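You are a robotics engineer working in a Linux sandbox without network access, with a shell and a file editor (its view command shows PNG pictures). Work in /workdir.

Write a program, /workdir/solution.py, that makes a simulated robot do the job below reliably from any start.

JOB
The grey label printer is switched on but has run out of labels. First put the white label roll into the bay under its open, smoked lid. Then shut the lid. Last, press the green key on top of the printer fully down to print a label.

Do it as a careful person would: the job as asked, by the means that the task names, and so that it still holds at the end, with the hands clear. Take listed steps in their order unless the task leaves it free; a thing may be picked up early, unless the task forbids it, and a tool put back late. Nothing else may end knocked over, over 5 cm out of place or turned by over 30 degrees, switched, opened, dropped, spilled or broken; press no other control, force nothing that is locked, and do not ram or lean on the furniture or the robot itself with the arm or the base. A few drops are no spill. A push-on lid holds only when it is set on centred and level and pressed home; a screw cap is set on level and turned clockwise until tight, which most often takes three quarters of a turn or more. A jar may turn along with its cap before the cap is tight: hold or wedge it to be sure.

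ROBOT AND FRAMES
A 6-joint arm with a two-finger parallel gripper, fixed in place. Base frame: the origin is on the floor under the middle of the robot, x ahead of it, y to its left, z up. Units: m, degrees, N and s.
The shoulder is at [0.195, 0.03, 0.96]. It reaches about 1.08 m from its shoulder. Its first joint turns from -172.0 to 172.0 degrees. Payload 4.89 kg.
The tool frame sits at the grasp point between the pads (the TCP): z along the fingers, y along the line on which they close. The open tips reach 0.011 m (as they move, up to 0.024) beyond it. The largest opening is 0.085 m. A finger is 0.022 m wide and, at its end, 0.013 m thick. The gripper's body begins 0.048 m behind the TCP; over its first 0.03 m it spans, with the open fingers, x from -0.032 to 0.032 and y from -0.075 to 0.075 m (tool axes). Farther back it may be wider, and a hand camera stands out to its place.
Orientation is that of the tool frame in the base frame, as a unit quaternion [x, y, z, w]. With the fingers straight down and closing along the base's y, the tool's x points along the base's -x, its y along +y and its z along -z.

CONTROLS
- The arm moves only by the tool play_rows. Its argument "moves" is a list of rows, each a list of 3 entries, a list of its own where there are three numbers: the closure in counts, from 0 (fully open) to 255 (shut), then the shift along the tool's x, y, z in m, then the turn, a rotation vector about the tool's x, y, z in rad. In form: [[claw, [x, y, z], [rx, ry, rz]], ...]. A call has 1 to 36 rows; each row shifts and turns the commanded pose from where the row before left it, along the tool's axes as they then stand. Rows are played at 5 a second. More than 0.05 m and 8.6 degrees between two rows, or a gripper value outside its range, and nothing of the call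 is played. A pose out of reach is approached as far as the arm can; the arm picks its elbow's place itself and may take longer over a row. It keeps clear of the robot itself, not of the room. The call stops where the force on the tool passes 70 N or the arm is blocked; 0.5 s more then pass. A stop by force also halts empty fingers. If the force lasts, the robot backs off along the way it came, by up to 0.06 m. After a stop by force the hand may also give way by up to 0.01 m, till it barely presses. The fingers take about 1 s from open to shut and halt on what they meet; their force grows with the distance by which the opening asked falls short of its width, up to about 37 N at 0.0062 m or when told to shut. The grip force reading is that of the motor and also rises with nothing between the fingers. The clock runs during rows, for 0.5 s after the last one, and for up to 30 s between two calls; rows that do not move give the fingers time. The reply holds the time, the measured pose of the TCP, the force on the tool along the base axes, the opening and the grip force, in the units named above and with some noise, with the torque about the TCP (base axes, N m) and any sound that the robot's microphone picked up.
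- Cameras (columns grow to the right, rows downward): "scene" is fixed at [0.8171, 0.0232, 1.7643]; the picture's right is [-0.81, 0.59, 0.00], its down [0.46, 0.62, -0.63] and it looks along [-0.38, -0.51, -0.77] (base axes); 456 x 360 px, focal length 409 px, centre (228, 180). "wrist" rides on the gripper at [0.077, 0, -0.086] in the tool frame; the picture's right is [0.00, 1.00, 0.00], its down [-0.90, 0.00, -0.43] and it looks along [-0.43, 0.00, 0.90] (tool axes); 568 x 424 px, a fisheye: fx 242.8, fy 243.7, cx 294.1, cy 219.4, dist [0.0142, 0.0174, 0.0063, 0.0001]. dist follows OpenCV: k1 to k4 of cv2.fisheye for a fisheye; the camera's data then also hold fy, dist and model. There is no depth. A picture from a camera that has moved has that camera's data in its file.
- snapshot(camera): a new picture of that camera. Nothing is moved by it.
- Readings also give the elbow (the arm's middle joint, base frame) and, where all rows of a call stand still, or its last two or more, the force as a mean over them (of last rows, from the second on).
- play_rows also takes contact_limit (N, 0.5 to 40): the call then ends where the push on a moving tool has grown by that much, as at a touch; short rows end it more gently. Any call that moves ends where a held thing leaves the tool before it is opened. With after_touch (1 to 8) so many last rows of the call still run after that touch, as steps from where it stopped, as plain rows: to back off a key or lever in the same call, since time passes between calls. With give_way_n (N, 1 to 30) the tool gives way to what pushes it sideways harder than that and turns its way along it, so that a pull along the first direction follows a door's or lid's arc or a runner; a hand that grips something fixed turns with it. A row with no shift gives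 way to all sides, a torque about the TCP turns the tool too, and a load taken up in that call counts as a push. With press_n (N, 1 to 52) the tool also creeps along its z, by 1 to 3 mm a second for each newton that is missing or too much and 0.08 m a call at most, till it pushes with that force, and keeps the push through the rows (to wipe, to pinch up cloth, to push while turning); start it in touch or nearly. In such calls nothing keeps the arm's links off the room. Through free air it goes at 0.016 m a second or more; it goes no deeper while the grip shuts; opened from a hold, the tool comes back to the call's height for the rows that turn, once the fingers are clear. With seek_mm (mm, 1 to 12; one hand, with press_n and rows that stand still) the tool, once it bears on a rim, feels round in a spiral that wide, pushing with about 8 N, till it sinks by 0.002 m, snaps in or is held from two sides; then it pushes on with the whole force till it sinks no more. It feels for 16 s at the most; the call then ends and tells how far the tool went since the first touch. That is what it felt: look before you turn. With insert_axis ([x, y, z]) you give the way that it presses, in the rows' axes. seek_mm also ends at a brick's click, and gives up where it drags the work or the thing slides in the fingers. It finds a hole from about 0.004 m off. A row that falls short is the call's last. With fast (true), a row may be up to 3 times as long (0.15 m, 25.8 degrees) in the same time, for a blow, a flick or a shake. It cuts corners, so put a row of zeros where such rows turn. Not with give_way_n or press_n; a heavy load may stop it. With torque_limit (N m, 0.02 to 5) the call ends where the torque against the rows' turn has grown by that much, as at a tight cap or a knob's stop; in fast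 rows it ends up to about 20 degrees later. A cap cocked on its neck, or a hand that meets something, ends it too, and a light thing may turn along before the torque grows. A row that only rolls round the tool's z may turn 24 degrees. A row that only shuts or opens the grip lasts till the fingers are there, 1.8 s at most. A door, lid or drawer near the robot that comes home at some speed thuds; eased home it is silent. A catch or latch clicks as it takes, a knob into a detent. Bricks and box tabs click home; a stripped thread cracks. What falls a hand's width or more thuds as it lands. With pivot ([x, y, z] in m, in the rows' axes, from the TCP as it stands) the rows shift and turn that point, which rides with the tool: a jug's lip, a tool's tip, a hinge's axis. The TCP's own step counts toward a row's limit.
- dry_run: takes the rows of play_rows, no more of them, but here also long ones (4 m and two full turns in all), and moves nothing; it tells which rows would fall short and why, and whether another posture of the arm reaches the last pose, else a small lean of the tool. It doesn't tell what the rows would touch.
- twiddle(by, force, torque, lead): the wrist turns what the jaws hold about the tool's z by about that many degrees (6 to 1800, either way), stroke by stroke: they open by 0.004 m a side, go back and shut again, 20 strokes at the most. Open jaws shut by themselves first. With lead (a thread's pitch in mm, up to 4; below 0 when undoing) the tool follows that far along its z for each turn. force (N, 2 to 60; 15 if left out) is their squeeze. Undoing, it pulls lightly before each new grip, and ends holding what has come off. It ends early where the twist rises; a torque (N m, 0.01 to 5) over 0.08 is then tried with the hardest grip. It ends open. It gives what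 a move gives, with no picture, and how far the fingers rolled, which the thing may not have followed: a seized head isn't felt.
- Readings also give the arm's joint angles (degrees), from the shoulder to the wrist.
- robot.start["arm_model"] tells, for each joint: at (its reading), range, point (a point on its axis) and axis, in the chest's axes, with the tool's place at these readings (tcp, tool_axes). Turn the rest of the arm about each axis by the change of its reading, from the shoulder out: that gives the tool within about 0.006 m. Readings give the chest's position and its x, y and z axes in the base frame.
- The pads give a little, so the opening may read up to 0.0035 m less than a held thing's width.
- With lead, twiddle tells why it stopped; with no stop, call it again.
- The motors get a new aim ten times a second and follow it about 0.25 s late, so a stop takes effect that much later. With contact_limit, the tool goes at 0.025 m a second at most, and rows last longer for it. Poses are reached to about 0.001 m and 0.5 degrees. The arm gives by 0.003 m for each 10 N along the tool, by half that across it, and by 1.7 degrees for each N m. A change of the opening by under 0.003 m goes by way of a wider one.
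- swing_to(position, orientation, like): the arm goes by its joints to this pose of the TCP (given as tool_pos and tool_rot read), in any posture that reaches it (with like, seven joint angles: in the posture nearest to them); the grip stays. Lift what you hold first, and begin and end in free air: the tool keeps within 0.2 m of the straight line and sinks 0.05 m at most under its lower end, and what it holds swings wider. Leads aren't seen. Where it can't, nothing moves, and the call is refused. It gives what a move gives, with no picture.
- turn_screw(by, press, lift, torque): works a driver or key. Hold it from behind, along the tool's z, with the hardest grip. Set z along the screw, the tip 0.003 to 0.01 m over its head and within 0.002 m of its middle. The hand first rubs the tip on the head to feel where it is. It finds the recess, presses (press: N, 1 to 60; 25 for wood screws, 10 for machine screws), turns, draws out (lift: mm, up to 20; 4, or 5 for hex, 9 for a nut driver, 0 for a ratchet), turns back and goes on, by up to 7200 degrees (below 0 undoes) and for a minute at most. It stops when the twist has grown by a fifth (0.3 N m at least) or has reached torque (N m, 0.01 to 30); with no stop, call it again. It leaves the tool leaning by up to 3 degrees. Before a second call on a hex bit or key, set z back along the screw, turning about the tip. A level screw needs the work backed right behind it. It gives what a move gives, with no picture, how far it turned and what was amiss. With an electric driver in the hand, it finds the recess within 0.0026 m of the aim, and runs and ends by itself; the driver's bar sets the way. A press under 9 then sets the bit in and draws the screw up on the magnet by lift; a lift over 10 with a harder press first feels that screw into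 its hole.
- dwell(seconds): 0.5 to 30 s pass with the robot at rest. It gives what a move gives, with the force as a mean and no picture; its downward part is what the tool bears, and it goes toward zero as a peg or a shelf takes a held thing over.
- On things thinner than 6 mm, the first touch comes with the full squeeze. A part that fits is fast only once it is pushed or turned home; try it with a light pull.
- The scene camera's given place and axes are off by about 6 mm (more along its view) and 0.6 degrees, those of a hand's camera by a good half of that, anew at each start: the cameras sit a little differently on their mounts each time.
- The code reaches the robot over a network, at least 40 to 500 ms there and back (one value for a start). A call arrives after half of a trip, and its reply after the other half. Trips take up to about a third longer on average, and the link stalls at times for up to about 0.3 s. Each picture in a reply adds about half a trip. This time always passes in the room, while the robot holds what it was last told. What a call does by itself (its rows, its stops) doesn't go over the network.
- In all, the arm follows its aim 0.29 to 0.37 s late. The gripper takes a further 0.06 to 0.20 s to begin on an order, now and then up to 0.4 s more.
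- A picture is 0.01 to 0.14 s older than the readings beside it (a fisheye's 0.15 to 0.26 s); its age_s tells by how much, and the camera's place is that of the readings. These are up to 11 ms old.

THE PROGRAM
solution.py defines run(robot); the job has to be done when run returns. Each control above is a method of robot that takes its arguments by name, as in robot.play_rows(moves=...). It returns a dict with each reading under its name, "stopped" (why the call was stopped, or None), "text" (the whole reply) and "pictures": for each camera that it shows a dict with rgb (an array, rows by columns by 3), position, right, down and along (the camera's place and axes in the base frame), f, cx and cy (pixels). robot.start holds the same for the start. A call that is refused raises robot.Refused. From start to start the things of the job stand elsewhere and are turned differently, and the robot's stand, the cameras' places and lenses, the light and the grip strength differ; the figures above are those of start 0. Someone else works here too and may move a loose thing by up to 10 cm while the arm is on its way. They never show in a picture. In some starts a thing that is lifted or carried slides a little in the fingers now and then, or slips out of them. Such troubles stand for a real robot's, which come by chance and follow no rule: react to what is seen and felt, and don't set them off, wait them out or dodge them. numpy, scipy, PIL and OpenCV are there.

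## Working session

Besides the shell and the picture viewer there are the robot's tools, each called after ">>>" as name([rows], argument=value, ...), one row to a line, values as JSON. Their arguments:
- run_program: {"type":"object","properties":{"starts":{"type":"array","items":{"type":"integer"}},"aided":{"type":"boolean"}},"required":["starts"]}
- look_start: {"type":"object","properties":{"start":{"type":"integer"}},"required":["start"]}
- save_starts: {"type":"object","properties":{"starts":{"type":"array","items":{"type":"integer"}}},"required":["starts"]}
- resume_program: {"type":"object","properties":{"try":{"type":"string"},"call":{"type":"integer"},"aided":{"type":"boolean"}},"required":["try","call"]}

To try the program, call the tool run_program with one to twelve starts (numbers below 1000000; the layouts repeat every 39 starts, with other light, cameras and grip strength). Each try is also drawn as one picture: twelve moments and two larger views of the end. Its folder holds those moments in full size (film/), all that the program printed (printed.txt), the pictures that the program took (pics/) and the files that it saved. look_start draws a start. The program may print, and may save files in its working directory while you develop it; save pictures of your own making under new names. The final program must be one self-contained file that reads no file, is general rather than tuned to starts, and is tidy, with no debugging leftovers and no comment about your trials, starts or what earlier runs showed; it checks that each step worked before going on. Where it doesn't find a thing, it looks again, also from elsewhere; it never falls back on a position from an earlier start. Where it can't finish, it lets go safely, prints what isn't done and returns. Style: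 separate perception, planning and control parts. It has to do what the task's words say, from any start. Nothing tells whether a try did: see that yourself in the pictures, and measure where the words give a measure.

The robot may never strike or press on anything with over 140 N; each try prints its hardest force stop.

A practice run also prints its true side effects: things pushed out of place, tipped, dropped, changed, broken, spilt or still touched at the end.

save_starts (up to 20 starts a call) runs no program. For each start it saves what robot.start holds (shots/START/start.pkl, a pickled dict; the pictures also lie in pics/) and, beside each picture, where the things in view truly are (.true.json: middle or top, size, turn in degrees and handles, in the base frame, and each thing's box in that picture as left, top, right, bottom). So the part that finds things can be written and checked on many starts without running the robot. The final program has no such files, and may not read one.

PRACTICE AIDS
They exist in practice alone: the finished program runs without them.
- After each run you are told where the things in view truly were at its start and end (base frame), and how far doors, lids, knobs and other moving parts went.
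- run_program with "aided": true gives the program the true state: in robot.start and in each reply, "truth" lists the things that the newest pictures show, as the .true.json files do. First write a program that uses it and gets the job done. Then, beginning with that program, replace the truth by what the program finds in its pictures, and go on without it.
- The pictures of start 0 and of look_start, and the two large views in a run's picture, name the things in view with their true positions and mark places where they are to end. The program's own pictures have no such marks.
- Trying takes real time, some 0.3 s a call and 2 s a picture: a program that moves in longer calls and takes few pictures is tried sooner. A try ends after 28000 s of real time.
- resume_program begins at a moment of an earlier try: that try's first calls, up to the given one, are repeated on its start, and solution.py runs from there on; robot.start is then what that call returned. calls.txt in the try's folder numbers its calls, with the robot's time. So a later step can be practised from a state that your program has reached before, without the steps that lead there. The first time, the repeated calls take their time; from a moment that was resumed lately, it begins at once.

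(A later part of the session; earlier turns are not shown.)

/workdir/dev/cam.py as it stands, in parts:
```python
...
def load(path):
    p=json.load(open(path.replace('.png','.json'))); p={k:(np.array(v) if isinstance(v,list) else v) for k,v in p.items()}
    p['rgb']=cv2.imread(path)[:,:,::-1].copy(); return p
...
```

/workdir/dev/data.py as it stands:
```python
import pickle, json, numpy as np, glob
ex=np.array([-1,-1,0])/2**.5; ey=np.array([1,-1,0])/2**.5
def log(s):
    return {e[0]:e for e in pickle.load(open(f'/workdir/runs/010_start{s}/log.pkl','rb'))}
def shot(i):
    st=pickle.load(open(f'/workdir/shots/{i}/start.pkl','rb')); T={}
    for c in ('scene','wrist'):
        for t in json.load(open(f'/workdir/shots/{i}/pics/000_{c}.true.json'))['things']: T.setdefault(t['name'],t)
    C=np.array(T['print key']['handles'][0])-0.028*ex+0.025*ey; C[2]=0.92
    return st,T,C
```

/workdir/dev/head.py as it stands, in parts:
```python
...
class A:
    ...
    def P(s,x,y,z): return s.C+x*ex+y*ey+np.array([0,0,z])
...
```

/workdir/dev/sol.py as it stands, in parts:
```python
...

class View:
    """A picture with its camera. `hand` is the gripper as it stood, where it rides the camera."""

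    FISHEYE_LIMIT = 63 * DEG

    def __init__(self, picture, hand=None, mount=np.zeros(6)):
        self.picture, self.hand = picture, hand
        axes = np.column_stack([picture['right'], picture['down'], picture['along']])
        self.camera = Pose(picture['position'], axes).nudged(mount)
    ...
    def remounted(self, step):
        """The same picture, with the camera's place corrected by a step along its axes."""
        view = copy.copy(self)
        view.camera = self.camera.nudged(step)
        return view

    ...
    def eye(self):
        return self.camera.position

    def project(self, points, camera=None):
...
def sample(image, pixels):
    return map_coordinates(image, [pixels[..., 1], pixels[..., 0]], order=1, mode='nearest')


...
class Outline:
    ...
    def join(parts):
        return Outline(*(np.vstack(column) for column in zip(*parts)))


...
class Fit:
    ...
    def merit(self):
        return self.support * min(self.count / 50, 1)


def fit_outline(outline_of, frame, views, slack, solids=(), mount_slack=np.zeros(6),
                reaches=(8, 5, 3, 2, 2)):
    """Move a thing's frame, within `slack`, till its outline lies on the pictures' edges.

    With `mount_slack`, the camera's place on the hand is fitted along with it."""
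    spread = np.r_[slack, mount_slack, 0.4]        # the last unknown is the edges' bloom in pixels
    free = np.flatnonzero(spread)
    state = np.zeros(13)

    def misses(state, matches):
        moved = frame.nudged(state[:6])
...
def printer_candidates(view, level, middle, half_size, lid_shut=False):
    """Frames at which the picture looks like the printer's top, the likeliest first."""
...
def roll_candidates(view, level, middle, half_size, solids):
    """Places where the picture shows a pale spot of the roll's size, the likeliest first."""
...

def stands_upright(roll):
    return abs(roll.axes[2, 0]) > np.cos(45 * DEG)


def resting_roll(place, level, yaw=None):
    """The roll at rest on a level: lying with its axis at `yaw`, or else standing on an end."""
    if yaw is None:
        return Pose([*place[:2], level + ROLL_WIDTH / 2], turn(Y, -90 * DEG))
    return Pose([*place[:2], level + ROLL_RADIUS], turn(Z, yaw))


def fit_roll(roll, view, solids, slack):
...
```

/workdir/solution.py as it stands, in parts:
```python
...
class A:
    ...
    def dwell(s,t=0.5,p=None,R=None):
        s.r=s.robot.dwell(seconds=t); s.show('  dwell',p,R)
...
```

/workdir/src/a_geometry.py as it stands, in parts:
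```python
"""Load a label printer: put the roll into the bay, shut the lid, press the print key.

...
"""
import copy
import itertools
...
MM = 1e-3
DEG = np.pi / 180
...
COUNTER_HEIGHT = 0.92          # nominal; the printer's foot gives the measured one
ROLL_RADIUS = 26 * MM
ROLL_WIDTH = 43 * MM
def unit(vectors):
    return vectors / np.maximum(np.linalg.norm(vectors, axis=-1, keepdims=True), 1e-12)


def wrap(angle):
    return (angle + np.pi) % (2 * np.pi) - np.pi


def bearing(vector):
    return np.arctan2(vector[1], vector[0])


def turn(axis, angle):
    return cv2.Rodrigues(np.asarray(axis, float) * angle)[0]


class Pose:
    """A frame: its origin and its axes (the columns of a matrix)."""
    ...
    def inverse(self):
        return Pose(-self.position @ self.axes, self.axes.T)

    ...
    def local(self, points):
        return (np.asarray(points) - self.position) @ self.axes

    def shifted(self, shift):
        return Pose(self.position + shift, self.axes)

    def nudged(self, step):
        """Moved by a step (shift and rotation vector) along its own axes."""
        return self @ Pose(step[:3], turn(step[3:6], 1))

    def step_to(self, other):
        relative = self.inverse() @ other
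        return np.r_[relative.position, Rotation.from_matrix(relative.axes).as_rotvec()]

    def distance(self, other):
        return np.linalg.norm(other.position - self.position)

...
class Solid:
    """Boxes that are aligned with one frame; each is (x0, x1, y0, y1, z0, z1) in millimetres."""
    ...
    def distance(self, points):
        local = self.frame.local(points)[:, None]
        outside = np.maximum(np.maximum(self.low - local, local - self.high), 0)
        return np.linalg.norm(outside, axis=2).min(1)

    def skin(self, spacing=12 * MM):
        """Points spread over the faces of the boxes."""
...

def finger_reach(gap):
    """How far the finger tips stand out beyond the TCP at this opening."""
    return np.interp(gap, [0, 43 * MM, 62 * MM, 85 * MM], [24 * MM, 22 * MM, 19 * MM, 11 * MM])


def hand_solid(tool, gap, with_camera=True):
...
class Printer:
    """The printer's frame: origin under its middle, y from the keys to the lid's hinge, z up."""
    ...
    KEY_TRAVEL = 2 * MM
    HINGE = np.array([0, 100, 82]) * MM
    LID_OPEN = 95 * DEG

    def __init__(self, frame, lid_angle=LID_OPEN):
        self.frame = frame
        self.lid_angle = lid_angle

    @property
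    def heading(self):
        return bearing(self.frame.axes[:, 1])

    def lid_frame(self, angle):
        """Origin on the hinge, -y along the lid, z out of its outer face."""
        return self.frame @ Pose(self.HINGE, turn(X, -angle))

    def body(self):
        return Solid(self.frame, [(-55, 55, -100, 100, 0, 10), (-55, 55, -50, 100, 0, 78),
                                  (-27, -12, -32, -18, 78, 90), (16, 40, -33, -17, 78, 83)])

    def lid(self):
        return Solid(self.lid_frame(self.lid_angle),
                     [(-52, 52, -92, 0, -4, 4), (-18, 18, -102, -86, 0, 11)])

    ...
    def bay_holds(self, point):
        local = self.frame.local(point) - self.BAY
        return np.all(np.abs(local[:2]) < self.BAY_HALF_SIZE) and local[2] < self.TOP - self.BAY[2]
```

```bash
cd /workdir; python - <<'E'
s=open('src/b_perception.py').read()
a=s.index('def stands_upright')
s=s[:a]+'''def fit_printer(printer, view, hidden_by=(), reaches=(10, 6, 4, 3, 2, 2)):
    return fit_outline(printer_outline, printer.frame, [view], [0.02, 0.02, 0, 0, 0, 0.2],
                       [printer.lid(), *hidden_by], reaches=reaches)


def search_printer(view, level, middle, half_size, lid_angle=Printer.LID_OPEN, hidden_by=()):
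    """The printer, if the picture shows it within this square of the room."""
    fits = [fit_printer(Printer(frame, lid_angle), view, hidden_by, reaches=(5, 3, 2, 2))
            for frame in printer_candidates(view, level, middle, half_size, lid_angle == 0)]
    best = max(fits, key=lambda fit: fit.merit, default=None)
    return Printer(best.frame, lid_angle) if best and best.merit > SURE else None


def track_printer(printer, view, hidden_by=()):
    """The printer where it was or, if it has been moved, nearby; None if it isn't seen."""
    fit = fit_printer(printer, view, hidden_by)
    if fit.merit > SURE:
        return Printer(fit.frame, printer.lid_angle)
    place = printer.frame.position
    return search_printer(view, place[2], place, 0.3, printer.lid_angle, hidden_by)


def calibrate(printer, views):
    """Fit the printer and the camera's true place on the hand to views from several sides."""
    mount_slack = np.r_[np.array([4, 4, 6]) * MM, np.full(3, 0.5 * DEG)]
    return fit_outline(printer_outline, printer.frame, views, [0.02, 0.02, 2 * MM, 0, 0, 0.2],
                       [printer.lid()], mount_slack, reaches=(12, 8, 5, 3, 2, 2))


def bay_is_covered(printer, view):
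    """Whether the dark lid hides the pale rails on both sides of the bay."""
    def paleness(x, ys):
        points = np.column_stack([np.full(9, x), np.linspace(*ys, 9), np.full(9, 78)]) * MM
        return np.median(sample(view.white, view.project(printer.frame.place(points))))
    return all(paleness(x, (18, 40)) < 0.75 * paleness(x, (-12, -4)) for x in (-42, 42))


def resting_roll(place, level, yaw=None):
    """The roll at rest on a level: lying with its axis at `yaw`, or else standing on an end."""
    if yaw is None:
        return Pose([*place[:2], level + ROLL_WIDTH / 2], turn(Y, -90 * DEG))
    return Pose([*place[:2], level + ROLL_RADIUS], turn(Z, yaw))


def fit_roll(roll, view, solids, slack):
    pixel = np.linalg.norm(roll.position - view.eye) / view.picture['f']
    reaches = np.maximum(np.array([10, 7, 4, 2, 1]) * MM / pixel, 2.5)
    return max((fit_outline(partial(roll_outline, with_ends=with_ends), roll, [view], slack,
                            solids, reaches=reaches) for with_ends in (False, True)),
               key=lambda fit: fit.merit)


def fit_resting_roll(roll, view, solids):
    if stands_upright(roll):
        return fit_roll(roll, view, solids, [1.5 * MM, 0.02, 0.02, 0, 0, 0])
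    return fit_roll(roll, view, solids, [0.02, 0.02, 1.5 * MM, 0, 0, 0.5])


def fit_roll_near(place, level, view, solids):
    """The best fit of the roll around a place, however it rests there."""
    return max((fit_resting_roll(resting_roll(place, level, yaw), view, solids)
                for yaw in (None, *np.arange(0, 180, 30) * DEG)), key=lambda fit: fit.merit)


def roll_likeness(fit, view):
    """The merit of a fit, lowered where the thing isn't white."""
    xs, ys = np.meshgrid(*[np.linspace(-12, 12, 5) * MM] * 2)
    top = fit.frame.position + np.column_stack([xs.ravel(), ys.ravel(), np.full(25, 22 * MM)])
    colour = [np.median(sample(view.rgb[..., k], view.project(top))) for k in range(3)]
    return fit.merit - 2 * max(1 - min(colour) / (max(colour) + 1) - 0.18, 0)


def search_roll(view, level, middle, half_size, solids, count=6):
    """Whatever may be the roll within this square of the room: (likeness, frame), best first."""
    fits = [fit_roll_near(place, level, view, solids)
            for place in roll_candidates(view, level, middle, half_size, solids)[:count]]
    return sorted(((roll_likeness(fit, view), fit.frame) for fit in fits), key=lambda f: -f[0])


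def track_roll(roll, view, printer):
    """The roll in a close picture, where it was expected or nearby; None if it isn't there."""
    solids = printer.solids()
    fit = fit_resting_roll(roll, view, solids)
    best = roll_likeness(fit, view), fit.frame
    for height in RESTING_HEIGHTS:
        if best[0] > SURE:
            break
        level = printer.frame.position[2] + height
        best = max([best, *search_roll(view, level, roll.position, 0.2, solids, 2)],
                   key=lambda found: found[0])
    return best[1] if best[0] > LIKELY else None


def roll_in_bay(printer, view):
    floor = printer.frame.place(Printer.BAY)
    fits = [fit_roll_near(floor + printer.frame.axes @ Y * offset, floor[2], view, [printer.lid()])
            for offset in (-8 * MM, 8 * MM)]
    return any(fit.merit > LIKELY and printer.bay_holds(fit.frame.position) for fit in fits)


def held_roll(expected, view):
    """The roll between the fingers, where it may have slid."""
    fit = fit_roll(expected, view, [], [1 * MM, 0.01, 0.01, 0, 0.03, 0.03])
    return fit.frame if fit.merit > LIKELY else expected


'''
s=s.replace('''class View:''','''SURE, LIKELY = 0.8, 0.62       # shares of an outline that must lie on edges of the picture
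RESTING_HEIGHTS = np.array([0, 10, 40, 78]) * MM      # a fallen roll may lie on something


class View:''',1)
s=s.replace("min(self.count / 50, 1)","min(self.count / 55, 1)")
open('src/b_perception.py','w').write(s)
s=open('src/a_geometry.py').read()
s=s.replace('''def finger_reach(gap):''','''def stands_upright(roll):
    """The roll's frame has its origin in the middle and its x along the axis."""
    return abs(roll.axes[2, 0]) > np.cos(45 * DEG)


def roll_solid(roll):
    return Solid(roll, [(-22, 22, -26, 26, -15, 15), (-22, 22, -15, 15, -26, 26),
                        (-22, 22, -21, 21, -21, 21)])


def finger_reach(gap):''')
s=s.replace('''    @property
    def heading(self):
        return bearing(self.frame.axes[:, 1])
''','''    @property
    def level(self):
        return self.frame.position[2]

    @property
    def heading(self):
        return bearing(self.frame.axes[:, 1])
''')
open('src/a_geometry.py','w').write(s)
E
cat > src/c_planning.py <<'E'
# ======================================================================================
# Planning
# ======================================================================================

OPEN_GAP = 85.3 * MM
CRUISE_HEIGHT = 105 * MM       # the hand and its load cross the counter's clutter above this
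LOOK_HEIGHT = 200 * MM         # finger tips are above the lid, whatever its angle
GRIP_DEPTH = 21 * MM           # how far the finger tips reach down over the roll
BAY_DEPTH = 15 * MM            # how far the finger tips fit into the bay beside the roll


def tool_pose(position, heading, lean=np.zeros(3)):
    """Fingers down, with the camera behind them as seen along `heading`, then leaned."""
    return Pose(position, turn(lean, 1) @ turn(Z, heading) @ np.diag([-1, 1, -1]))


def lean_towards(direction, angle):
    """The rotation vector that points the fingers towards a compass direction."""
    return angle * np.array([np.sin(direction), -np.cos(direction), 0])


def attitude(tool):
    """The heading and the lean of a tool pose."""
    lean = unit(np.cross(-Z, tool.axes[:, 2])) * np.arccos(np.clip(-tool.axes[2, 2], -1, 1))
    return bearing(-turn(lean, -1) @ tool.axes[:, 0]), lean


def backed_off(tool, distance):
    return tool.shifted(-distance * tool.axes[:, 2])


class Kinematics:
    """The arm's joints, from the model that the robot gives at the start."""

    ELBOW = 2

    def __init__(self, start):
        model = start['arm_model']
        self.real = np.linalg.norm(model['axis'], axis=1) > 0
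        self.points, self.axes = (np.array(model[key])[self.real] for key in ('point', 'axis'))
        self.home = np.array(model['at'])[self.real] * DEG
        self.limits = np.array(model['range'])[self.real] * DEG + np.array([4, -4]) * DEG
        self.limits[self.ELBOW, 0] += 12 * DEG       # a straight arm moves poorly
        self.chest = Pose(start['chest position'], np.transpose(start['chest axes']))
        self.tool = Pose(model['tcp'], np.transpose(model['tool_axes']))
        self.base = self.chest.place(self.points[0])

    def forward(self, joints):
        """The tool's pose, and a point on each joint's axis with that axis."""
        frame, points, axes = self.chest, [], []
        for point, axis, change in zip(self.points, unit(self.axes), joints - self.home):
            points.append(frame.place(point))
            axes.append(frame.axes @ axis)
            rotation = turn(axis, change)
            frame = frame @ Pose(point - rotation @ point, rotation)
        return frame @ self.tool, np.array(points), np.array(axes)

    def solve(self, tool, joints=None):
        """Joint angles for a pose, in the posture of the start; None where it is out of reach."""
        joints = self.home if joints is None else joints
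        for _ in range(40):
            now, points, axes = self.forward(joints)
            step = now.step_to(tool)
            error = np.r_[now.axes @ step[:3], now.axes @ step[3:]]
            if np.abs(error).max() < 5e-4:
                joints = np.r_[joints[:-1], wrap(joints[-1])]
                inside = np.all((joints > self.limits[:, 0]) & (joints < self.limits[:, 1]))
                return joints if inside else None
            slopes = np.vstack([np.cross(axes, now.position - points).T, axes.T])
            change = np.linalg.solve(slopes.T @ slopes + 1e-4 * np.eye(6), slopes.T @ error)
            joints = joints + np.clip(change, -0.3, 0.3)
        return None

    def links(self, joints):
        """Points along the forearm and the wrist."""
        points = self.forward(joints)[1][self.ELBOW:]
        return np.vstack([np.linspace(a, b, 12) for a, b in zip(points, points[1:])])

    def outward(self, position):
        return bearing(position - self.base)


class Planner:
    """Finds ways for the hand, at one opening and with one load, around the printer."""

    MARGIN = 12 * MM
    LINK_RADIUS = 50 * MM

    def __init__(self, kinematics, level, solids, gap, load=None):
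        self.kinematics, self.level, self.solids = kinematics, level, solids
        self.skin = hand_solid(Pose(np.zeros(3)), gap).skin()
        if load is not None:
            self.skin = np.vstack([self.skin, roll_solid(load).skin()])

    def underside(self, tool):
        """The height of the lowest point of the hand or its load over the counter."""
        return tool.place(self.skin)[:, 2].min() - self.level

    def clearance(self, tool, joints):
        def room(points):
            return min([points[:, 2].min() - self.level,
                        *(solid.distance(points).min() for solid in self.solids)])
        return min(room(tool.place(self.skin)),
                   room(self.kinematics.links(joints)) - self.LINK_RADIUS)

    def reaches(self, poses):
        return all(self.kinematics.solve(pose) is not None for pose in poses)

    def allows(self, poses, margin=MARGIN):
        """Whether the arm can pass through these closely spaced poses."""
        joints = None
        for pose in poses:
            before, joints = joints, self.kinematics.solve(pose, joints)
            if joints is None or self.clearance(pose, joints) < margin:
                return False
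            if before is not None and np.abs(joints - before).max() > np.pi:
                return False
        return True

    def line(self, start, goal):
        """Poses along a straight line; the hand turns the way that its last joint allows."""
        (heading, lean), (goal_heading, goal_lean) = attitude(start), attitude(goal)
        swing = wrap(goal_heading - heading)
        first, last = self.kinematics.solve(start), self.kinematics.solve(goal)
        if first is not None and last is not None:
            by_joints = (last[0] - first[0]) - (last[-1] - first[-1])
            swing = by_joints + wrap(swing - by_joints)
        turning = abs(swing) + np.linalg.norm(goal_lean - lean)
        count = int(max(start.distance(goal) / (20 * MM), turning / (7 * DEG))) + 1
        return [tool_pose(start.position + share * (goal.position - start.position),
                          heading + share * swing, lean + share * (goal_lean - lean))
                for share in np.arange(1, count + 1) / count]

    def raised(self, tool, height, spare_lean):
        """The pose lifted till its underside is at a height, leaned as far as reach needs."""
        heading, lean = attitude(tool)
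        outward = self.kinematics.outward(tool.position)
        for angle in np.arange(0, 41, 5) * DEG:
            pose = tool_pose(tool.position, heading, lean + lean_towards(outward, angle))
            pose = pose.shifted(max(height - self.underside(pose), 0) * Z)
            if self.reaches([pose]):
                angle += spare_lean * (angle > 0)
                return tool_pose(pose.position, heading, lean + lean_towards(outward, angle))
        return None

    def route(self, start, goal):
        """Legs that lead up, across and down to the goal, as low as is clear; or None."""
        ends = [(pose, self.kinematics.solve(pose)) for pose in (start, goal)]
        if ends[1][1] is None:
            return None
        margin = min([self.MARGIN, *(self.clearance(*end) - 2 * MM
                                     for end in ends if end[1] is not None)])
        lowest = max(CRUISE_HEIGHT, self.underside(start), self.underside(goal))
        for height in lowest + np.array([0, 30, 60, 95, 130]) * MM:
            for spare_lean in np.array([0, 10]) * DEG:
                stops = [start, self.raised(start, height, spare_lean),
                         self.raised(goal, height, spare_lean), goal]
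                if None not in stops:
                    legs = [self.line(a, b) for a, b in zip(stops, stops[1:])
                            if a.distance(b) > MM or a.angle(b) > DEG]
                    if self.allows(sum(legs, []), margin):
                        return legs
        return None

    def viewpoints(self, camera, target, distance, heading, pitch=0, height=LOOK_HEIGHT):
        """Poses from which the hand's camera has the target above its fingers, the best first."""
        sight = camera.axes @ turn(X, 18 * DEG) @ Z
        outward = self.kinematics.outward(target)
        for lean, swing in itertools.product((0, 12, 24, 36, 48), (0, 25, -25, 60, -60)):
            facing = heading + swing * DEG
            pose = tool_pose(target, facing, lean_towards(facing, pitch)
                             + lean_towards(outward, lean * DEG))
            pose = pose.shifted(-pose.axes @ (camera.position + distance * sight))
            rise = max(height - self.underside(pose), 0)
            pose = pose.shifted(pose.axes @ sight * rise / (pose.axes @ sight)[2])
            if self.allows([pose]):
                yield pose

    def grasps(self, roll, heading):
        """(hover, grasp) pairs for a lying roll, with the fingers on its flat ends."""
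        across = bearing(roll.axes[:, 0]) + 90 * DEG
        facings = sorted([across, across + np.pi], key=lambda facing: abs(wrap(facing - heading)))
        depth = ROLL_RADIUS + finger_reach(ROLL_WIDTH) - GRIP_DEPTH
        for margin, pitch, standoff, facing in itertools.product(
                (self.MARGIN, 5 * MM), (0, 10, -10, 20, -20, 30, -30, 40, -40), (75, 45), facings):
            grasp = backed_off(tool_pose(roll.position, facing, lean_towards(facing, pitch * DEG)),
                               depth)
            hover = backed_off(grasp, standoff * MM)
            if self.allows([grasp, *self.line(grasp, hover)], margin):
                yield hover, grasp


def bay_poses(printer, load):
    """The pose over the bay and the one to let go in, for a roll that is held at `load`."""
    tool = tool_pose(printer.frame.place(Printer.BAY), printer.heading)
    hanging = tool.axes @ load.position
    along = printer.frame.axes[:, 1]
    height = max(Printer.TOP - Printer.BAY[2] - BAY_DEPTH + finger_reach(ROLL_WIDTH),
                 ROLL_RADIUS - hanging[2] + 2 * MM)
    release = tool.shifted(height * Z - along * np.clip(hanging @ along + 3 * MM, -0.01, 0.01))
    return release.shifted(80 * MM * Z), release


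def lid_sweep(printer, pitch):
    """Poses in which the front edge of the shut fingers' tips follows the lid to nearly shut."""
    tool = tool_pose(np.zeros(3), printer.heading, lean_towards(printer.heading, pitch))
    tool = tool.shifted(-tool.axes @ [11 * MM, 0, finger_reach(0)])
    touches = [printer.lid_frame(angle).place([0, -72 * MM, 4 * MM])
               for angle in np.linspace(100, 8, 20) * DEG]
    run_up = [touches[0] + printer.frame.axes[:, 1] * back for back in np.arange(26, 0, -6) * MM]
    return [tool.shifted(point) for point in run_up + touches]


def key_pose(printer):
    """The pose in which the shut fingers' tips just touch the key."""
    return backed_off(tool_pose(printer.frame.place(Printer.KEY), printer.heading), finger_reach(0))


E
cat > src/d_control.py <<'E'
# ======================================================================================
# Control
# ======================================================================================

class Setback(Exception):
    """A step did not go as planned."""


class Arm:
    """Moves the hand by rows and keeps track of where it has been told to be."""

    STRIDE, TWIST = 40 * MM, 8 * DEG

    def __init__(self, robot):
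        self.robot = robot
        self.reading = robot.start
        self.aim = self.pose
        self.claw = 0
        self.sounds = ''

    @property
    def pose(self):
        return Pose(self.reading['tool_pos'],
                    Rotation.from_quat(self.reading['tool_rot']).as_matrix())

    @property
    def gap(self):
        return self.reading['finger_gap']

    @property
    def holding(self):
        return self.claw == 255 and self.gap > 30 * MM

    @property
    def push(self):
        """The force with which the hand bears on what is under it."""
        return self.reading.get('mean force', self.reading['contact_force'])[2]

    def play(self, poses, **options):
        """One row for each pose. Returns whether the rows were played to their end."""
        for first in range(0, len(poses), 36):
            rows, batch = [], poses[first:first + 36]
            for before, pose in zip([self.aim, *batch], batch):
                step = before.step_to(pose)
                rows.append([self.claw, step[:3].tolist(), step[3:].tolist()])
            was_holding = self.holding
            self.reading = self.robot.play_rows(moves=rows, **options)
            self.sounds += str(self.reading.get('heard', ''))
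            short = any(key.startswith('out of reach') for key in self.reading)
            ended = short or self.reading['stopped'] is not None
            self.aim = self.pose if ended else batch[-1]
            if was_holding and not self.holding:
                raise Setback('the roll slipped out of the fingers')
            if ended:
                return False
        return True

    def steps(self, poses, stride):
        """The way through the poses in even rows, slowing down towards its end."""
        poses = [self.aim, *poses]
        lengths = [max(a.distance(b), a.angle(b) * stride / self.TWIST, 1e-6)
                   for a, b in zip(poses, poses[1:])]
        marks = np.r_[0, np.cumsum(lengths)]
        left, size = [0], 1.5 * MM
        while left[-1] + size < marks[-1]:
            left.append(left[-1] + size)
            size = min(2.5 * size, stride)
        rows = []
        for mark in marks[-1] - np.array(left[::-1]):
            i = min(np.searchsorted(marks, mark, side='right') - 1, len(lengths) - 1)
            rows.append(poses[i].nudged(poses[i].step_to(poses[i + 1]) * (mark - marks[i])
                                        / lengths[i]))
        return rows

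    def follow(self, legs, stride=STRIDE):
        """Go through free air along these legs, and end at rest in the last pose."""
        for leg in legs:
            if not self.play(self.steps(leg, stride)):
                raise Setback('the arm was held up on its way')
        goal = self.aim
        for _ in range(3):
            self.play([self.aim] * 2)
            if self.pose.distance(goal) < 0.8 * MM and self.pose.angle(goal) < 0.5 * DEG:
                break
            self.aim = self.pose
            self.play(self.steps([goal], 4 * MM))

    def feel(self, poses, limit, stride=2 * MM):
        """Go gently through the poses. Returns whether a touch of `limit` newtons ended it."""
        return not self.play(self.steps(poses, stride), contact_limit=limit)

    def press(self, force):
        """Bear on what the fingers touch with this force; returns the pose and force reached."""
        self.play([self.aim] * 6, press_n=force)
        self.aim = self.pose
        return self.pose, self.push

    def withdraw(self, distance):
        """Back straight out of wherever the fingers are."""
        self.play(self.steps([backed_off(self.aim, distance)], 10 * MM))

    def set_gap(self, gap):
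        claw = int(round(255 * (1 - gap / OPEN_GAP)))
        if claw != self.claw:
            self.claw = claw
            self.play([self.aim])

    def wait(self, seconds):
        self.reading = self.robot.dwell(seconds=seconds)

    def view(self, camera, mount=np.zeros(6), picture=None):
        picture = picture or self.robot.snapshot(camera=camera)['pictures'][camera]
        on_hand = camera == 'wrist'
        return View(picture, hand_solid(self.pose, self.gap, not on_hand), mount * on_hand)


E
cat > src/e_job.py <<'E'
# ======================================================================================
# The job
# ======================================================================================

class Job:
    """Strings perception, planning and control together, and checks every step."""

    GRASP_GAP = 64 * MM

    def __init__(self, robot):
        self.robot = robot
        self.arm = Arm(robot)
        self.kinematics = Kinematics(robot.start)
        self.first_views = [self.arm.view(camera, picture=robot.start['pictures'][camera])
                            for camera in ('scene', 'wrist')]
        self.camera = self.arm.pose.inverse() @ self.first_views[1].camera
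        self.mount = np.zeros(6)
        self.printer = None
        self.load = None           # the roll in the tool's frame, while it is held
        self.free_place = None     # the grasp in which it was picked up

    # ---- getting about ----

    @property
    def level(self):
        return self.printer.level if self.printer else COUNTER_HEIGHT

    def planner(self, gap=None):
        return Planner(self.kinematics, self.level, self.printer.solids() if self.printer else [],
                       self.arm.gap if gap is None else gap,
                       self.load if self.arm.holding else None)

    def travel(self, options):
        """Go to the first of these (pose, ...) options that there is a way to, and return it."""
        planner = self.planner()
        for option in itertools.islice(options, 8):
            legs = planner.route(self.arm.aim, option[0])
            if legs is not None:
                self.arm.follow(legs, 25 * MM if self.arm.holding else Arm.STRIDE)
                return option
        raise Setback('there is no clear way for the hand')

    def look(self):
        return self.arm.view('wrist', self.mount)

    def look_at(self, target, distance, heading, **options):
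        self.travel(zip(self.planner().viewpoints(self.camera, target, distance, heading, **options)))
        return self.look()

    def survey(self, middle):
        """Pictures of the counter around a place: from the fixed camera, then from the hand."""
        yield self.arm.view('scene')
        outward = self.kinematics.outward(middle)
        for radius, direction in [(0, 0), (0.25, 90), (0.25, 150), (0.25, -90), (0.45, 100)]:
            target = middle + turn(Z, outward + direction * DEG) @ X * radius
            try:
                yield self.look_at(target, 0.4, self.kinematics.outward(target), height=0.26)
            except Setback:
                continue
        yield self.arm.view('scene')

    # ---- the printer ----

    def find_printer(self):
        scene = self.first_views[0].camera
        along = scene.axes[:, 2]
        middle = scene.position + along * (self.level - scene.position[2]) / along[2]
        lid_angle = self.printer.lid_angle if self.printer else Printer.LID_OPEN
        for view in itertools.chain([] if self.printer else self.first_views, self.survey(middle)):
            printer = search_printer(view, self.level, middle, 0.65, lid_angle)
            if printer:
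                self.printer = printer
                return
        raise Setback('the printer was not found')

    def update_printer(self, view):
        """Take the printer's place from a picture; returns how far it is from where it was."""
        held = [roll_solid(self.arm.pose @ self.load)] if self.arm.holding else []
        printer = track_printer(self.printer, view, held)
        if printer is None:
            self.find_printer()
            raise Setback('the printer was not where it was expected')
        before, self.printer = self.printer.frame, printer
        return before.distance(printer.frame) + 0.1 * before.angle(printer.frame)

    def look_at_printer(self, distance=0.245, swing=0, pitch=0):
        """A picture of the printer from a pose that suits where it now stands."""
        for _ in range(3):
            view = self.look_at(self.printer.frame.place([0, 0, 55 * MM]), distance,
                                self.printer.heading + swing, pitch=pitch)
            if self.update_printer(view) < 30 * MM:
                return view
        raise Setback('the printer keeps moving')

    def measure_printer(self):
        """Find the printer, and learn from it how the camera really sits on the hand."""
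        if self.printer is None:
            self.find_printer()
        views = [self.look_at_printer(distance, swing * DEG, pitch * DEG) for distance, swing, pitch
                 in [(0.34, 0, 0), (0.28, 90, -15), (0.26, 0, 20), (0.28, -90, -15), (0.245, 0, 0)]]
        fit = calibrate(self.printer, views)
        if fit.support < 0.9:
            raise Setback('the pictures of the printer disagree')
        self.printer, self.mount = Printer(fit.frame), fit.mount
        self.first_views = [self.first_views[0], *(view.remounted(fit.mount) for view in views[:2])]

    # ---- the roll ----

    def find_roll(self):
        """Go and look closely at whatever may be the roll, till it is found."""
        middle, solids, refuted = self.printer.frame.position, self.printer.solids(), []
        earlier, self.first_views = self.first_views, self.first_views[:1]
        batches = [earlier] if len(earlier) > 1 else []
        for views in itertools.chain(batches, zip(self.survey(middle))):
            found = sum((search_roll(view, self.level, middle, 0.65, solids, 4) for view in views), [])
            for likeness, guess in sorted(found, key=lambda item: -item[0])[:3]:
                if likeness < 0.5 or any(guess.distance(other) < 30 * MM for other in refuted):
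                    continue
                try:
                    view = self.look_at(guess.position, 0.28, self.printer.heading, height=0.24)
                except Setback:
                    continue
                roll = track_roll(guess, view, self.printer)
                if roll is not None:
                    return roll
                refuted.append(guess)
        raise Setback('the roll was not found')

    def reach_for(self, roll):
        """Bring the open fingers round the roll, following it if it moves; returns it."""
        def see(expected):
            seen = track_roll(expected, self.look(), self.printer)
            if seen is None or stands_upright(seen) != stands_upright(expected):
                raise Setback('the roll was not where it was expected')
            step = expected.step_to(seen)
            askew = np.arccos(min(abs(expected.axes[:, 0] @ seen.axes[:, 0]), 1))
            return seen, np.linalg.norm(step[:3]) + 0.04 * askew

        self.arm.set_gap(self.GRASP_GAP)
        for _ in range(5):
            hover, grasp = self.travel(self.planner().grasps(roll, self.printer.heading))
            seen, shift = see(roll)
            if shift < 8 * MM:
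                grasp = grasp.shifted(seen.position - roll.position)
                touched = self.arm.feel([backed_off(grasp, 40 * MM), grasp], 3, 4 * MM)
                if not touched:
                    self.arm.follow([])
                    seen, shift = see(seen)
                    if shift < 5 * MM:
                        return hover, seen
                self.arm.follow([[hover]], 15 * MM)
                seen, _ = see(seen)
            roll = seen
        raise Setback('the fingers did not get round the roll')

    def pick_roll(self):
        hover, roll = self.reach_for(self.find_roll())
        self.free_place = self.arm.aim
        self.load = self.arm.pose.inverse() @ roll
        self.load.position[1] = 0
        self.arm.set_gap(0)
        if abs(self.arm.gap - ROLL_WIDTH) > 4 * MM:
            self.arm.set_gap(self.GRASP_GAP)
            raise Setback('the fingers did not shut on the ends of the roll')
        self.arm.follow([[hover]], 15 * MM)

    def put_roll_into_bay(self):
        for _ in range(4):
            self.travel([bay_poses(self.printer, self.load)])
            view = self.look()
            self.load = self.arm.pose.inverse() @ held_roll(self.arm.pose @ self.load, view)
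            if self.update_printer(view) < 4 * MM:
                break
        else:
            raise Setback('the printer keeps moving')
        over, release = bay_poses(self.printer, self.load)
        self.arm.follow([[over]])
        self.arm.feel([release], 3, 3 * MM)
        if self.arm.pose.distance(release) > 18 * MM:
            raise Setback('the roll did not go into the bay')
        self.arm.set_gap(self.arm.gap + 3 * MM)
        self.arm.follow([[over]], 10 * MM)

    def load_roll(self):
        if not self.arm.holding:
            self.arm.set_gap(OPEN_GAP)
            if roll_in_bay(self.printer, self.look_at_printer()):
                return
            self.pick_roll()
        self.put_roll_into_bay()
        self.arm.set_gap(OPEN_GAP)
        view = self.look_at_printer()
        if not roll_in_bay(self.printer, view):
            raise Setback('the roll is not to be seen in the bay')

    # ---- the lid and the key ----

    def shut_lid(self):
        self.look_at_printer()
        self.arm.set_gap(0)
        planner = self.planner()
        sweeps = (lid_sweep(self.printer, pitch * DEG) for pitch in (0, 8, 16, 24, 32))
        _, sweep = self.travel((sweep[0], sweep) for sweep in sweeps if planner.reaches(sweep))
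        self.arm.sounds = ''
        if self.arm.feel(sweep, 4, 5 * MM):
            raise Setback('the lid did not swing freely')
        home = sweep[-1].shifted(-72 * MM * np.sin(8 * DEG) * Z)
        self.arm.feel([home.shifted(-6 * MM * Z)], 6)
        pose, _ = self.arm.press(10)
        down, latched = pose.position[2] - home.position[2] < 3 * MM, 'click' in self.arm.sounds
        self.arm.withdraw(30 * MM)
        self.arm.set_gap(OPEN_GAP)
        view = self.look_at_printer()
        if not (down and (latched or bay_is_covered(self.printer, view))):
            raise Setback('the lid did not come home')
        self.printer.lid_angle = 0

    def press_key(self):
        self.arm.set_gap(0)
        for _ in range(4):
            self.travel([[backed_off(key_pose(self.printer), 70 * MM)]])
            if self.update_printer(self.look()) < 4 * MM:
                break
        else:
            raise Setback('the printer keeps moving')
        touch = key_pose(self.printer)
        self.arm.follow([[backed_off(touch, 12 * MM)]], 15 * MM)
        self.arm.sounds = ''
        self.arm.feel([backed_off(touch, -8 * MM)], 3)
        pose, force = self.arm.press(10)
        sunk = touch.position[2] - pose.position[2]
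        clicked = 'click' in self.arm.sounds
        self.arm.withdraw(60 * MM)
        if force < 6 or not (clicked or abs(sunk - Printer.KEY_TRAVEL) < 1.5 * MM):
            raise Setback('the key did not go fully down')

    # ---- the whole ----

    def attempt(self, step, tries):
        """Do a step, starting it afresh after a setback; returns whether it was done."""
        for _ in range(tries):
            try:
                step()
                return True
            except (Setback, self.robot.Refused) as setback:
                print(f'Setback: {setback}.')
                self.get_clear()
        return False

    def get_clear(self):
        """Back out of any contact, and let things come to rest."""
        with contextlib.suppress(Setback, self.robot.Refused):
            self.arm.withdraw(np.clip(0.17 - self.planner().underside(self.arm.aim), 0.01, 0.08))
        self.arm.wait(2)

    def finish(self):
        """Put down anything still held where it came from, and take the open hand away."""
        with contextlib.suppress(Setback, self.robot.Refused):
            if self.arm.holding:
                self.travel([[backed_off(self.free_place, 45 * MM)]])
                self.arm.feel([self.free_place], 2)
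                self.arm.set_gap(self.GRASP_GAP)
                self.arm.withdraw(45 * MM)
            self.arm.set_gap(OPEN_GAP)


def run(robot):
    job = Job(robot)
    steps = [('find the printer', job.measure_printer, 3),
             ('put the roll into the bay', job.load_roll, 8),
             ('shut the lid', job.shut_lid, 4),
             ('press the print key', job.press_key, 3)]
    while steps and job.attempt(*steps[0][1:]):
        steps.pop(0)
    job.finish()
    print('Not done: ' + '; '.join(step[0] for step in steps) + '.' if steps else 'Done.')
E
sed -i 's/^import copy$/import contextlib\nimport copy/' src/a_geometry.py
cat > src/z_debug.py <<'E'


# ---- DEBUG ----
def _debug():
    import time, pickle
    np.set_printoptions(precision=1, suppress=True, linewidth=200)
    LOG = open('trace.txt', 'w')
    J = {}
    def note(*a):
        print(*a, file=LOG); LOG.flush()
    def where(p):
        j = J.get('job')
        h, l = attitude(p)
        if j is None or j.printer is None: return f'w{p.position*1e3} h{h/DEG:.0f} l{np.linalg.norm(l)/DEG:.0f}'
        return f'{j.printer.frame.local(p.position)*1e3} h{wrap(h-j.printer.heading)/DEG:.0f} l{np.linalg.norm(l)/DEG:.0f}'
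    play = Arm.play
    def play2(self, poses, **o):
        try: return play(self, poses, **o)
        finally:
            r = self.reading
            note(f"  play n{len(poses)} {o or ''} t{r['t']:.0f} at {where(self.pose)} err {(self.pose.position-poses[-1].position)*1e3} F{np.array(r['contact_force'])} gap{r['finger_gap']*1e3:.1f}", r['stopped'] or '', r.get('heard', ''), [k for k in r if k.startswith('out of')] or '')
    Arm.play = play2
    init = Job.__init__
    def init2(self, robot):
        J['job'] = self; init(self, robot)
    Job.__init__ = init2
    def show(x):
        if isinstance(x, Fit): return f'fit {x.support:.2f} n{x.count} {x.frame.position*1e3} mount {x.mount[:3]*1e3} {x.mount[3:]/DEG}'
        if isinstance(x, Printer): return f'printer {x.frame.position*1e3} {x.heading/DEG:.1f}'
        if isinstance(x, Pose): return f'pose {x.position*1e3} yaw {bearing(x.axes[:,0])/DEG:.1f}' + (' UP' if stands_upright(x) else '')
        if isinstance(x, (list, tuple)): return '[' + ', '.join(show(y) for y in x) + ']'
        if isinstance(x, float): return f'{x:.2f}'
        return str(x)
    def wrapf(name):
        f = globals()[name]
        def g(*a, **k):
            t = time.process_time(); r = f(*a, **k); note(f'{name} -> {show(r)} ({time.process_time()-t:.1f}s)'); return r
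        globals()[name] = g
    for n in 'search_printer fit_printer calibrate bay_is_covered search_roll track_roll roll_in_bay held_roll'.split(): wrapf(n)
    rl = roll_likeness
    def rl2(fit, view):
        r = rl(fit, view)
        if r > 0.45: note(f'    likeness {r:.2f} n{fit.count} {show(fit.frame)}')
        return r
    globals()['roll_likeness'] = rl2
    for n in 'measure_printer load_roll find_roll reach_for put_roll_into_bay shut_lid press_key get_clear finish'.split():
        def mk(n, f):
            def g(self, *a, **k):
                note('==', n)
                try: return f(self, *a, **k)
                except Setback as e: note('!!', n, e); raise
            return g
        setattr(Job, n, mk(n, getattr(Job, n)))
    route = Planner.route
    def route2(self, a, b):
        t = time.process_time(); r = route(self, a, b); note(f'route to {where(b)}: ' + ('NONE' if r is None else ' | '.join(where(l[-1]) for l in r[:-1])) + f' ({time.process_time()-t:.1f}s)'); return r
    Planner.route = route2
_debug()
E
cat > dev/build.sh <<'E'
cd /workdir; cat src/[a-e]_*.py > dev/sol.py
if [ "$1" = final ]; then cp dev/sol.py solution.py; else cat dev/sol.py src/z_debug.py > solution.py; fi
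E
sh dev/build.sh; python -m pyflakes dev/sol.py 2>&1 | head; wc -l dev/sol.py
```

```text
python3.13: No module named pyflakes
1169 dev/sol.py
```

```bash
cd /workdir; wc -l src/*; cd dev; cat > t9.py <<'E'
from t1 import *
def where(P,p):
    h,l=attitude(p); return '%s h%.0f l%.0f'%(np.round(P.frame.local(p.position)*1e3).astype(int),wrap(h-P.heading)/DEG,np.linalg.norm(l)/DEG)
for i in [int(a) for a in sys.argv[1:]] or range(39):
    t=time.time()
    st,T,C=shot(i); P=Printer(Pose(C,turn(Z,-135*DEG))); K=Kinematics(st); cur=Pose(st['tool_pos'],Rotation.from_quat(st['tool_rot']).as_matrix())
    cam=cur.inverse()@View(st['pictures']['wrist']).camera; out=[]
    def travel(tag,pl,opts,show=False):
        global cur
        for k,o in enumerate(itertools.islice(opts,8)):
            legs=pl.route(cur,o[0])
            if legs is not None:
                cur=o[0]
                if k or show or np.linalg.norm(attitude(cur)[1])>0.01 and tag not in('c1','c2','c3'): out.append('%s#%d %s'%(tag,k,' > '.join(where(P,l[-1]) for l in legs)))
                return o
        out.append(tag+' FAILED')
    pl=Planner(K,.92,P.solids(),.085)
    for n,(d,s,p) in enumerate([(0.34, 0, 0), (0.28, 90, -15), (0.26, 0, 20), (0.28, -90, -15), (0.245, 0, 0)]):
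        travel('c%d'%n,pl,zip(pl.viewpoints(cam,P.frame.place([0,0,.055]),d,P.heading+s*DEG,pitch=p*DEG)),len(sys.argv)>1)
    r=T['label roll']; roll=resting_roll(r['centre'],.92,r['yaw']*DEG)
    travel('look',pl,zip(pl.viewpoints(cam,roll.position,.28,P.heading,height=.24)),len(sys.argv)>1)
    pl=Planner(K,.92,P.solids(),.064)
    o=travel('grasp',pl,pl.grasps(roll,P.heading),len(sys.argv)>1)
    if o:
        load=o[1].inverse()@roll; pl=Planner(K,.92,P.solids(),.043,load)
        if abs(wrap(attitude(o[1])[0]-P.heading))>1.6: out.append('grasp '+where(P,o[1]))
        travel('bay',pl,[bay_poses(P,load)],len(sys.argv)>1)
    pl=Planner(K,.92,P.solids(),.085); travel('c4',pl,zip(pl.viewpoints(cam,P.frame.place([0,0,.055]),.245,P.heading)))
    pl=Planner(K,.92,P.solids(),0); sw=(lid_sweep(P,p*DEG) for p in (0,8,16,24,32)); travel('lid',pl,((s[0],s) for s in sw if pl.reaches(s)),len(sys.argv)>1)
    print(i,'%.0fs'%(time.time()-t),' ;; '.join(out))
E
python t9.py 0 29 19; python t9.py | cut -c1-330
```

```text
  183 src/a_geometry.py
  376 src/b_perception.py
  218 src/c_planning.py
  116 src/d_control.py
  276 src/e_job.py
   58 src/z_debug.py
 1227 total
0 2s c0#0 [  0  33 337] h0 l5 > [  0  33 307] h0 l0 ;; c1#0 [-90   0 309] h90 l15 > [-90   0 230] h90 l15 ;; c2#0 [-90   0 231] h90 l15 > [  0 -18 232] h0 l20 ;; c3#0 [ 90   0 231] h-90 l15 > [ 90   0 230] h-90 l15 ;; c4#0 [  0  46 227] h0 l0 > [  0  46 212] h0 l0 ;; look#0 [  0  46 251] h0 l0 > [-339   42  257] h0 l12 ;; grasp#0 [-355   51  255] h-28 l5 > [-355   51  128] h-28 l0 ;; bay#0 [-355   51  165] h-28 l0 > [  0  47 165] h0 l0 ;; lid#0 [  0  46 242] h0 l0 > [  0 150 244] h0 l13 > [  0 150 178] h0 l8
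29 7s c0#0 [  0  33 310] h0 l0 > [  0  33 307] h0 l0 ;; c1#0 [-89   0 309] h90 l15 > [-89   0 230] h90 l15 ;; c2#0 [-89   0 231] h90 l15 > [  0 -18 232] h0 l20 ;; c3#0 [ 89   0 231] h-90 l15 > [ 89   0 230] h-90 l15 ;; c4#0 [  0  46 227] h0 l0 > [  0  46 212] h0 l0 ;; look#0 [  0  46 251] h0 l0 > [-131  132  262] h60 l12 ;; grasp#0 [-101  164  263] h-152 l20 > [-101  164   98] h-152 l0 ;; grasp [-101  164   53] h-152 l0 ;; bay#0 [-101  164  265] h-152 l20 > [  0  47 260] h0 l0 > [  0  47 165] h0 l0 ;; lid#0 [  0  46 242] h0 l0 > [  0 150 244] h0 l13 > [  0 150 178] h0 l8
19 3s c0#0 [  1  34 398] h0 l10 > [  1  34 307] h0 l0 ;; c1#0 [-90   1 309] h90 l15 > [-90   1 230] h90 l15 ;; c2#0 [-90   1 231] h90 l15 > [  1 -18 232] h0 l20 ;; c3#0 [ 90  -1 231] h-90 l15 > [ 90  -1 230] h-90 l15 ;; c4#0 [  1  46 227] h0 l0 > [  1  46 213] h0 l0 ;; look#0 [  1  46 251] h0 l0 > [-103  158  254] h0 l12 ;; grasp#0 [-145  141  254] h-58 l30 > [-145  141  114] h-58 l30 ;; bay#0 [-145  141  252] h-58 l30 > [  0  47 260] h0 l0 > [  0  47 165] h0 l0 ;; lid#0 [  1  46 243] h0 l0 > [  0 153 244] h0 l5 > [  0 153 176] h0 l0
0 2s look#0 [  0  46 251] h0 l0 > [-339   42  257] h0 l12 ;; lid#0 [  0  46 242] h0 l0 > [  0 150 244] h0 l13 > [  0 150 178] h0 l8
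1 2s lid#0 [ -1  44 242] h0 l0 > [  0 150 244] h0 l13 > [  0 150 178] h0 l8
2 2s 
3 2s 
4 2s 
5 3s 
6 2s lid#0 [  1  45 242] h0 l0 > [  0 150 244] h0 l13 > [  0 150 178] h0 l8
7 2s 
8 2s 
9 2s 
10 2s 
11 2s 
12 2s 
13 2s 
14 2s 
15 2s 
16 2s 
17 2s lid#0 [  0  44 242] h0 l0 > [  0 150 245] h0 l18 > [  0 150 178] h0 l8
18 2s 
19 4s look#0 [  1  46 251] h0 l0 > [-103  158  254] h0 l12 ;; grasp#0 [-145  141  254] h-58 l30 > [-145  141  114] h-58 l30
20 2s 
21 2s 
22 2s 
23 2s 
24 2s lid#0 [ -1  44 242] h0 l0 > [  0 150 244] h-0 l13 > [  0 150 178] h0 l8
25 3s 
26 2s 
27 2s 
28 2s 
29 8s look#0 [  0  46 251] h0 l0 > [-131  132  262] h60 l12 ;; grasp [-101  164   53] h-152 l0 ;; lid#0 [  0  46 242] h0 l0 > [  0 150 244] h0 l13 > [  0 150 178] h0 l8
30 2s lid#0 [ -1  45 242] h0 l0 > [  0 150 244] h0 l13 > [  0 150 178] h0 l8
31 2s lid#0 [  1  45 242] h0 l0 > [  0 150 244] h0 l13 > [  0 150 178] h0 l8
32 2s 
33 2s 
34 3s grasp#0 [-150  -42  254] h-130 l30 > [-150  -42  114] h-130 l30 ;; grasp [-122  -67   49] h-130 l30
35 2s 
36 2s 
37 2s 
38 4s look#0 [ -1  45 251] h0 l0 > [-125  147  254] h0 l12 ;; lid#0 [ -1  45 242] h0 l0 > [  0 150 244] h0 l13 > [  0 150 178] h0 l8
```

```bash
cd /workdir; sed -i 's/(self.MARGIN, 5 \* MM), (0, 10/(8 * MM, 4 * MM), (0, 10/' src/c_planning.py; sh dev/build.sh; cd dev; python t9.py 34 19 38 25| cut -c1-2000 | grep -o 'grasp#[^;]*'
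```

```text
grasp#0 [-150  -42  254] h-130 l30 > [-150  -42  114] h-130 l30 
grasp#0 [-145  141  254] h-58 l30 > [-145  141  114] h-58 l30 
grasp#0 [-125  158  263] h-63 l15 > [-125  158   98] h-63 l0 
grasp#0 [-125  164  251] h-41 l0 > [-125  164  128] h-41 l0 
```

>>> run_program(starts=[3])

```text
start 3: the program ran to its end; ended at 189 s after 119 calls; force stops 0; side effects: none; picture: runs/011_start3/film.png
truly, at the start (base frame, m): label roll middle [0.464, -0.365, 0.945], turned -165.0 degrees; label printer lid middle [0.523, -0.594, 1.048], turned to 95.0 degrees (shut 0.0, open 105.0); print key middle [0.412, -0.522, 1.0], slid to -0.0 (shut 0.0, open 0.002)
truly, at the end (base frame, m): label printer lid middle [0.487, -0.557, 1.003], turned to -0.0 degrees (shut 0.0, open 105.0); print key middle [0.412, -0.522, 1.0], slid to -0.0 (shut 0.0, open 0.002); label printer switch middle [0.446, -0.488, 1.004], slid to 0.012 (shut 0.0, open 0.012); label printer middle [0.449, -0.52, 0.959], turned -135.0 degrees; square sticky note pack middle [0.521, -0.721, 0.925], turned -102.0 degrees; square sticky note pack middle [0.425, -0.804, 0.925], turned -156.0 degrees; barcode reader switch middle [0.74, -0.396, 0.962], slid to 0.0 (shut 0.0, open 0.012); barcode reader middle [0.76, -0.484, 0.961], turned -135.0 degrees; small sticky note pack middle [0.274, -0.847, 0.925], turned -130.0 degrees; gel pen middle [0.737, -0.711, 0.991], turned -135.0 degrees; square sticky note pack middle [0.566, -0.855, 0.925], turned -131.0 degrees; square sticky note pack middle [0.351, -0.904, 0.925], turned -118.0 degrees
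truly, parts that move: label printer lid turns from 0 (shut) to 105 (open) degrees: 95 at the start, -0 to 95 on the way, -0 at the end; print key slides from 0 (shut) to 2 (open) mm: -0 at the start, -0 to 2 on the way, -0 at the end; label printer switch slides from 0 (shut) to 12 (open) mm: 12 at the start, 12 to 12 on the way, 12 at the end; barcode reader switch slides from 0 (shut) to 12 (open) mm: 0 at the start, 0 to 0 on the way, 0 at the end
Setback: the roll slipped out of the fingers.
Setback: the roll slipped out of the fingers.
Done.
```

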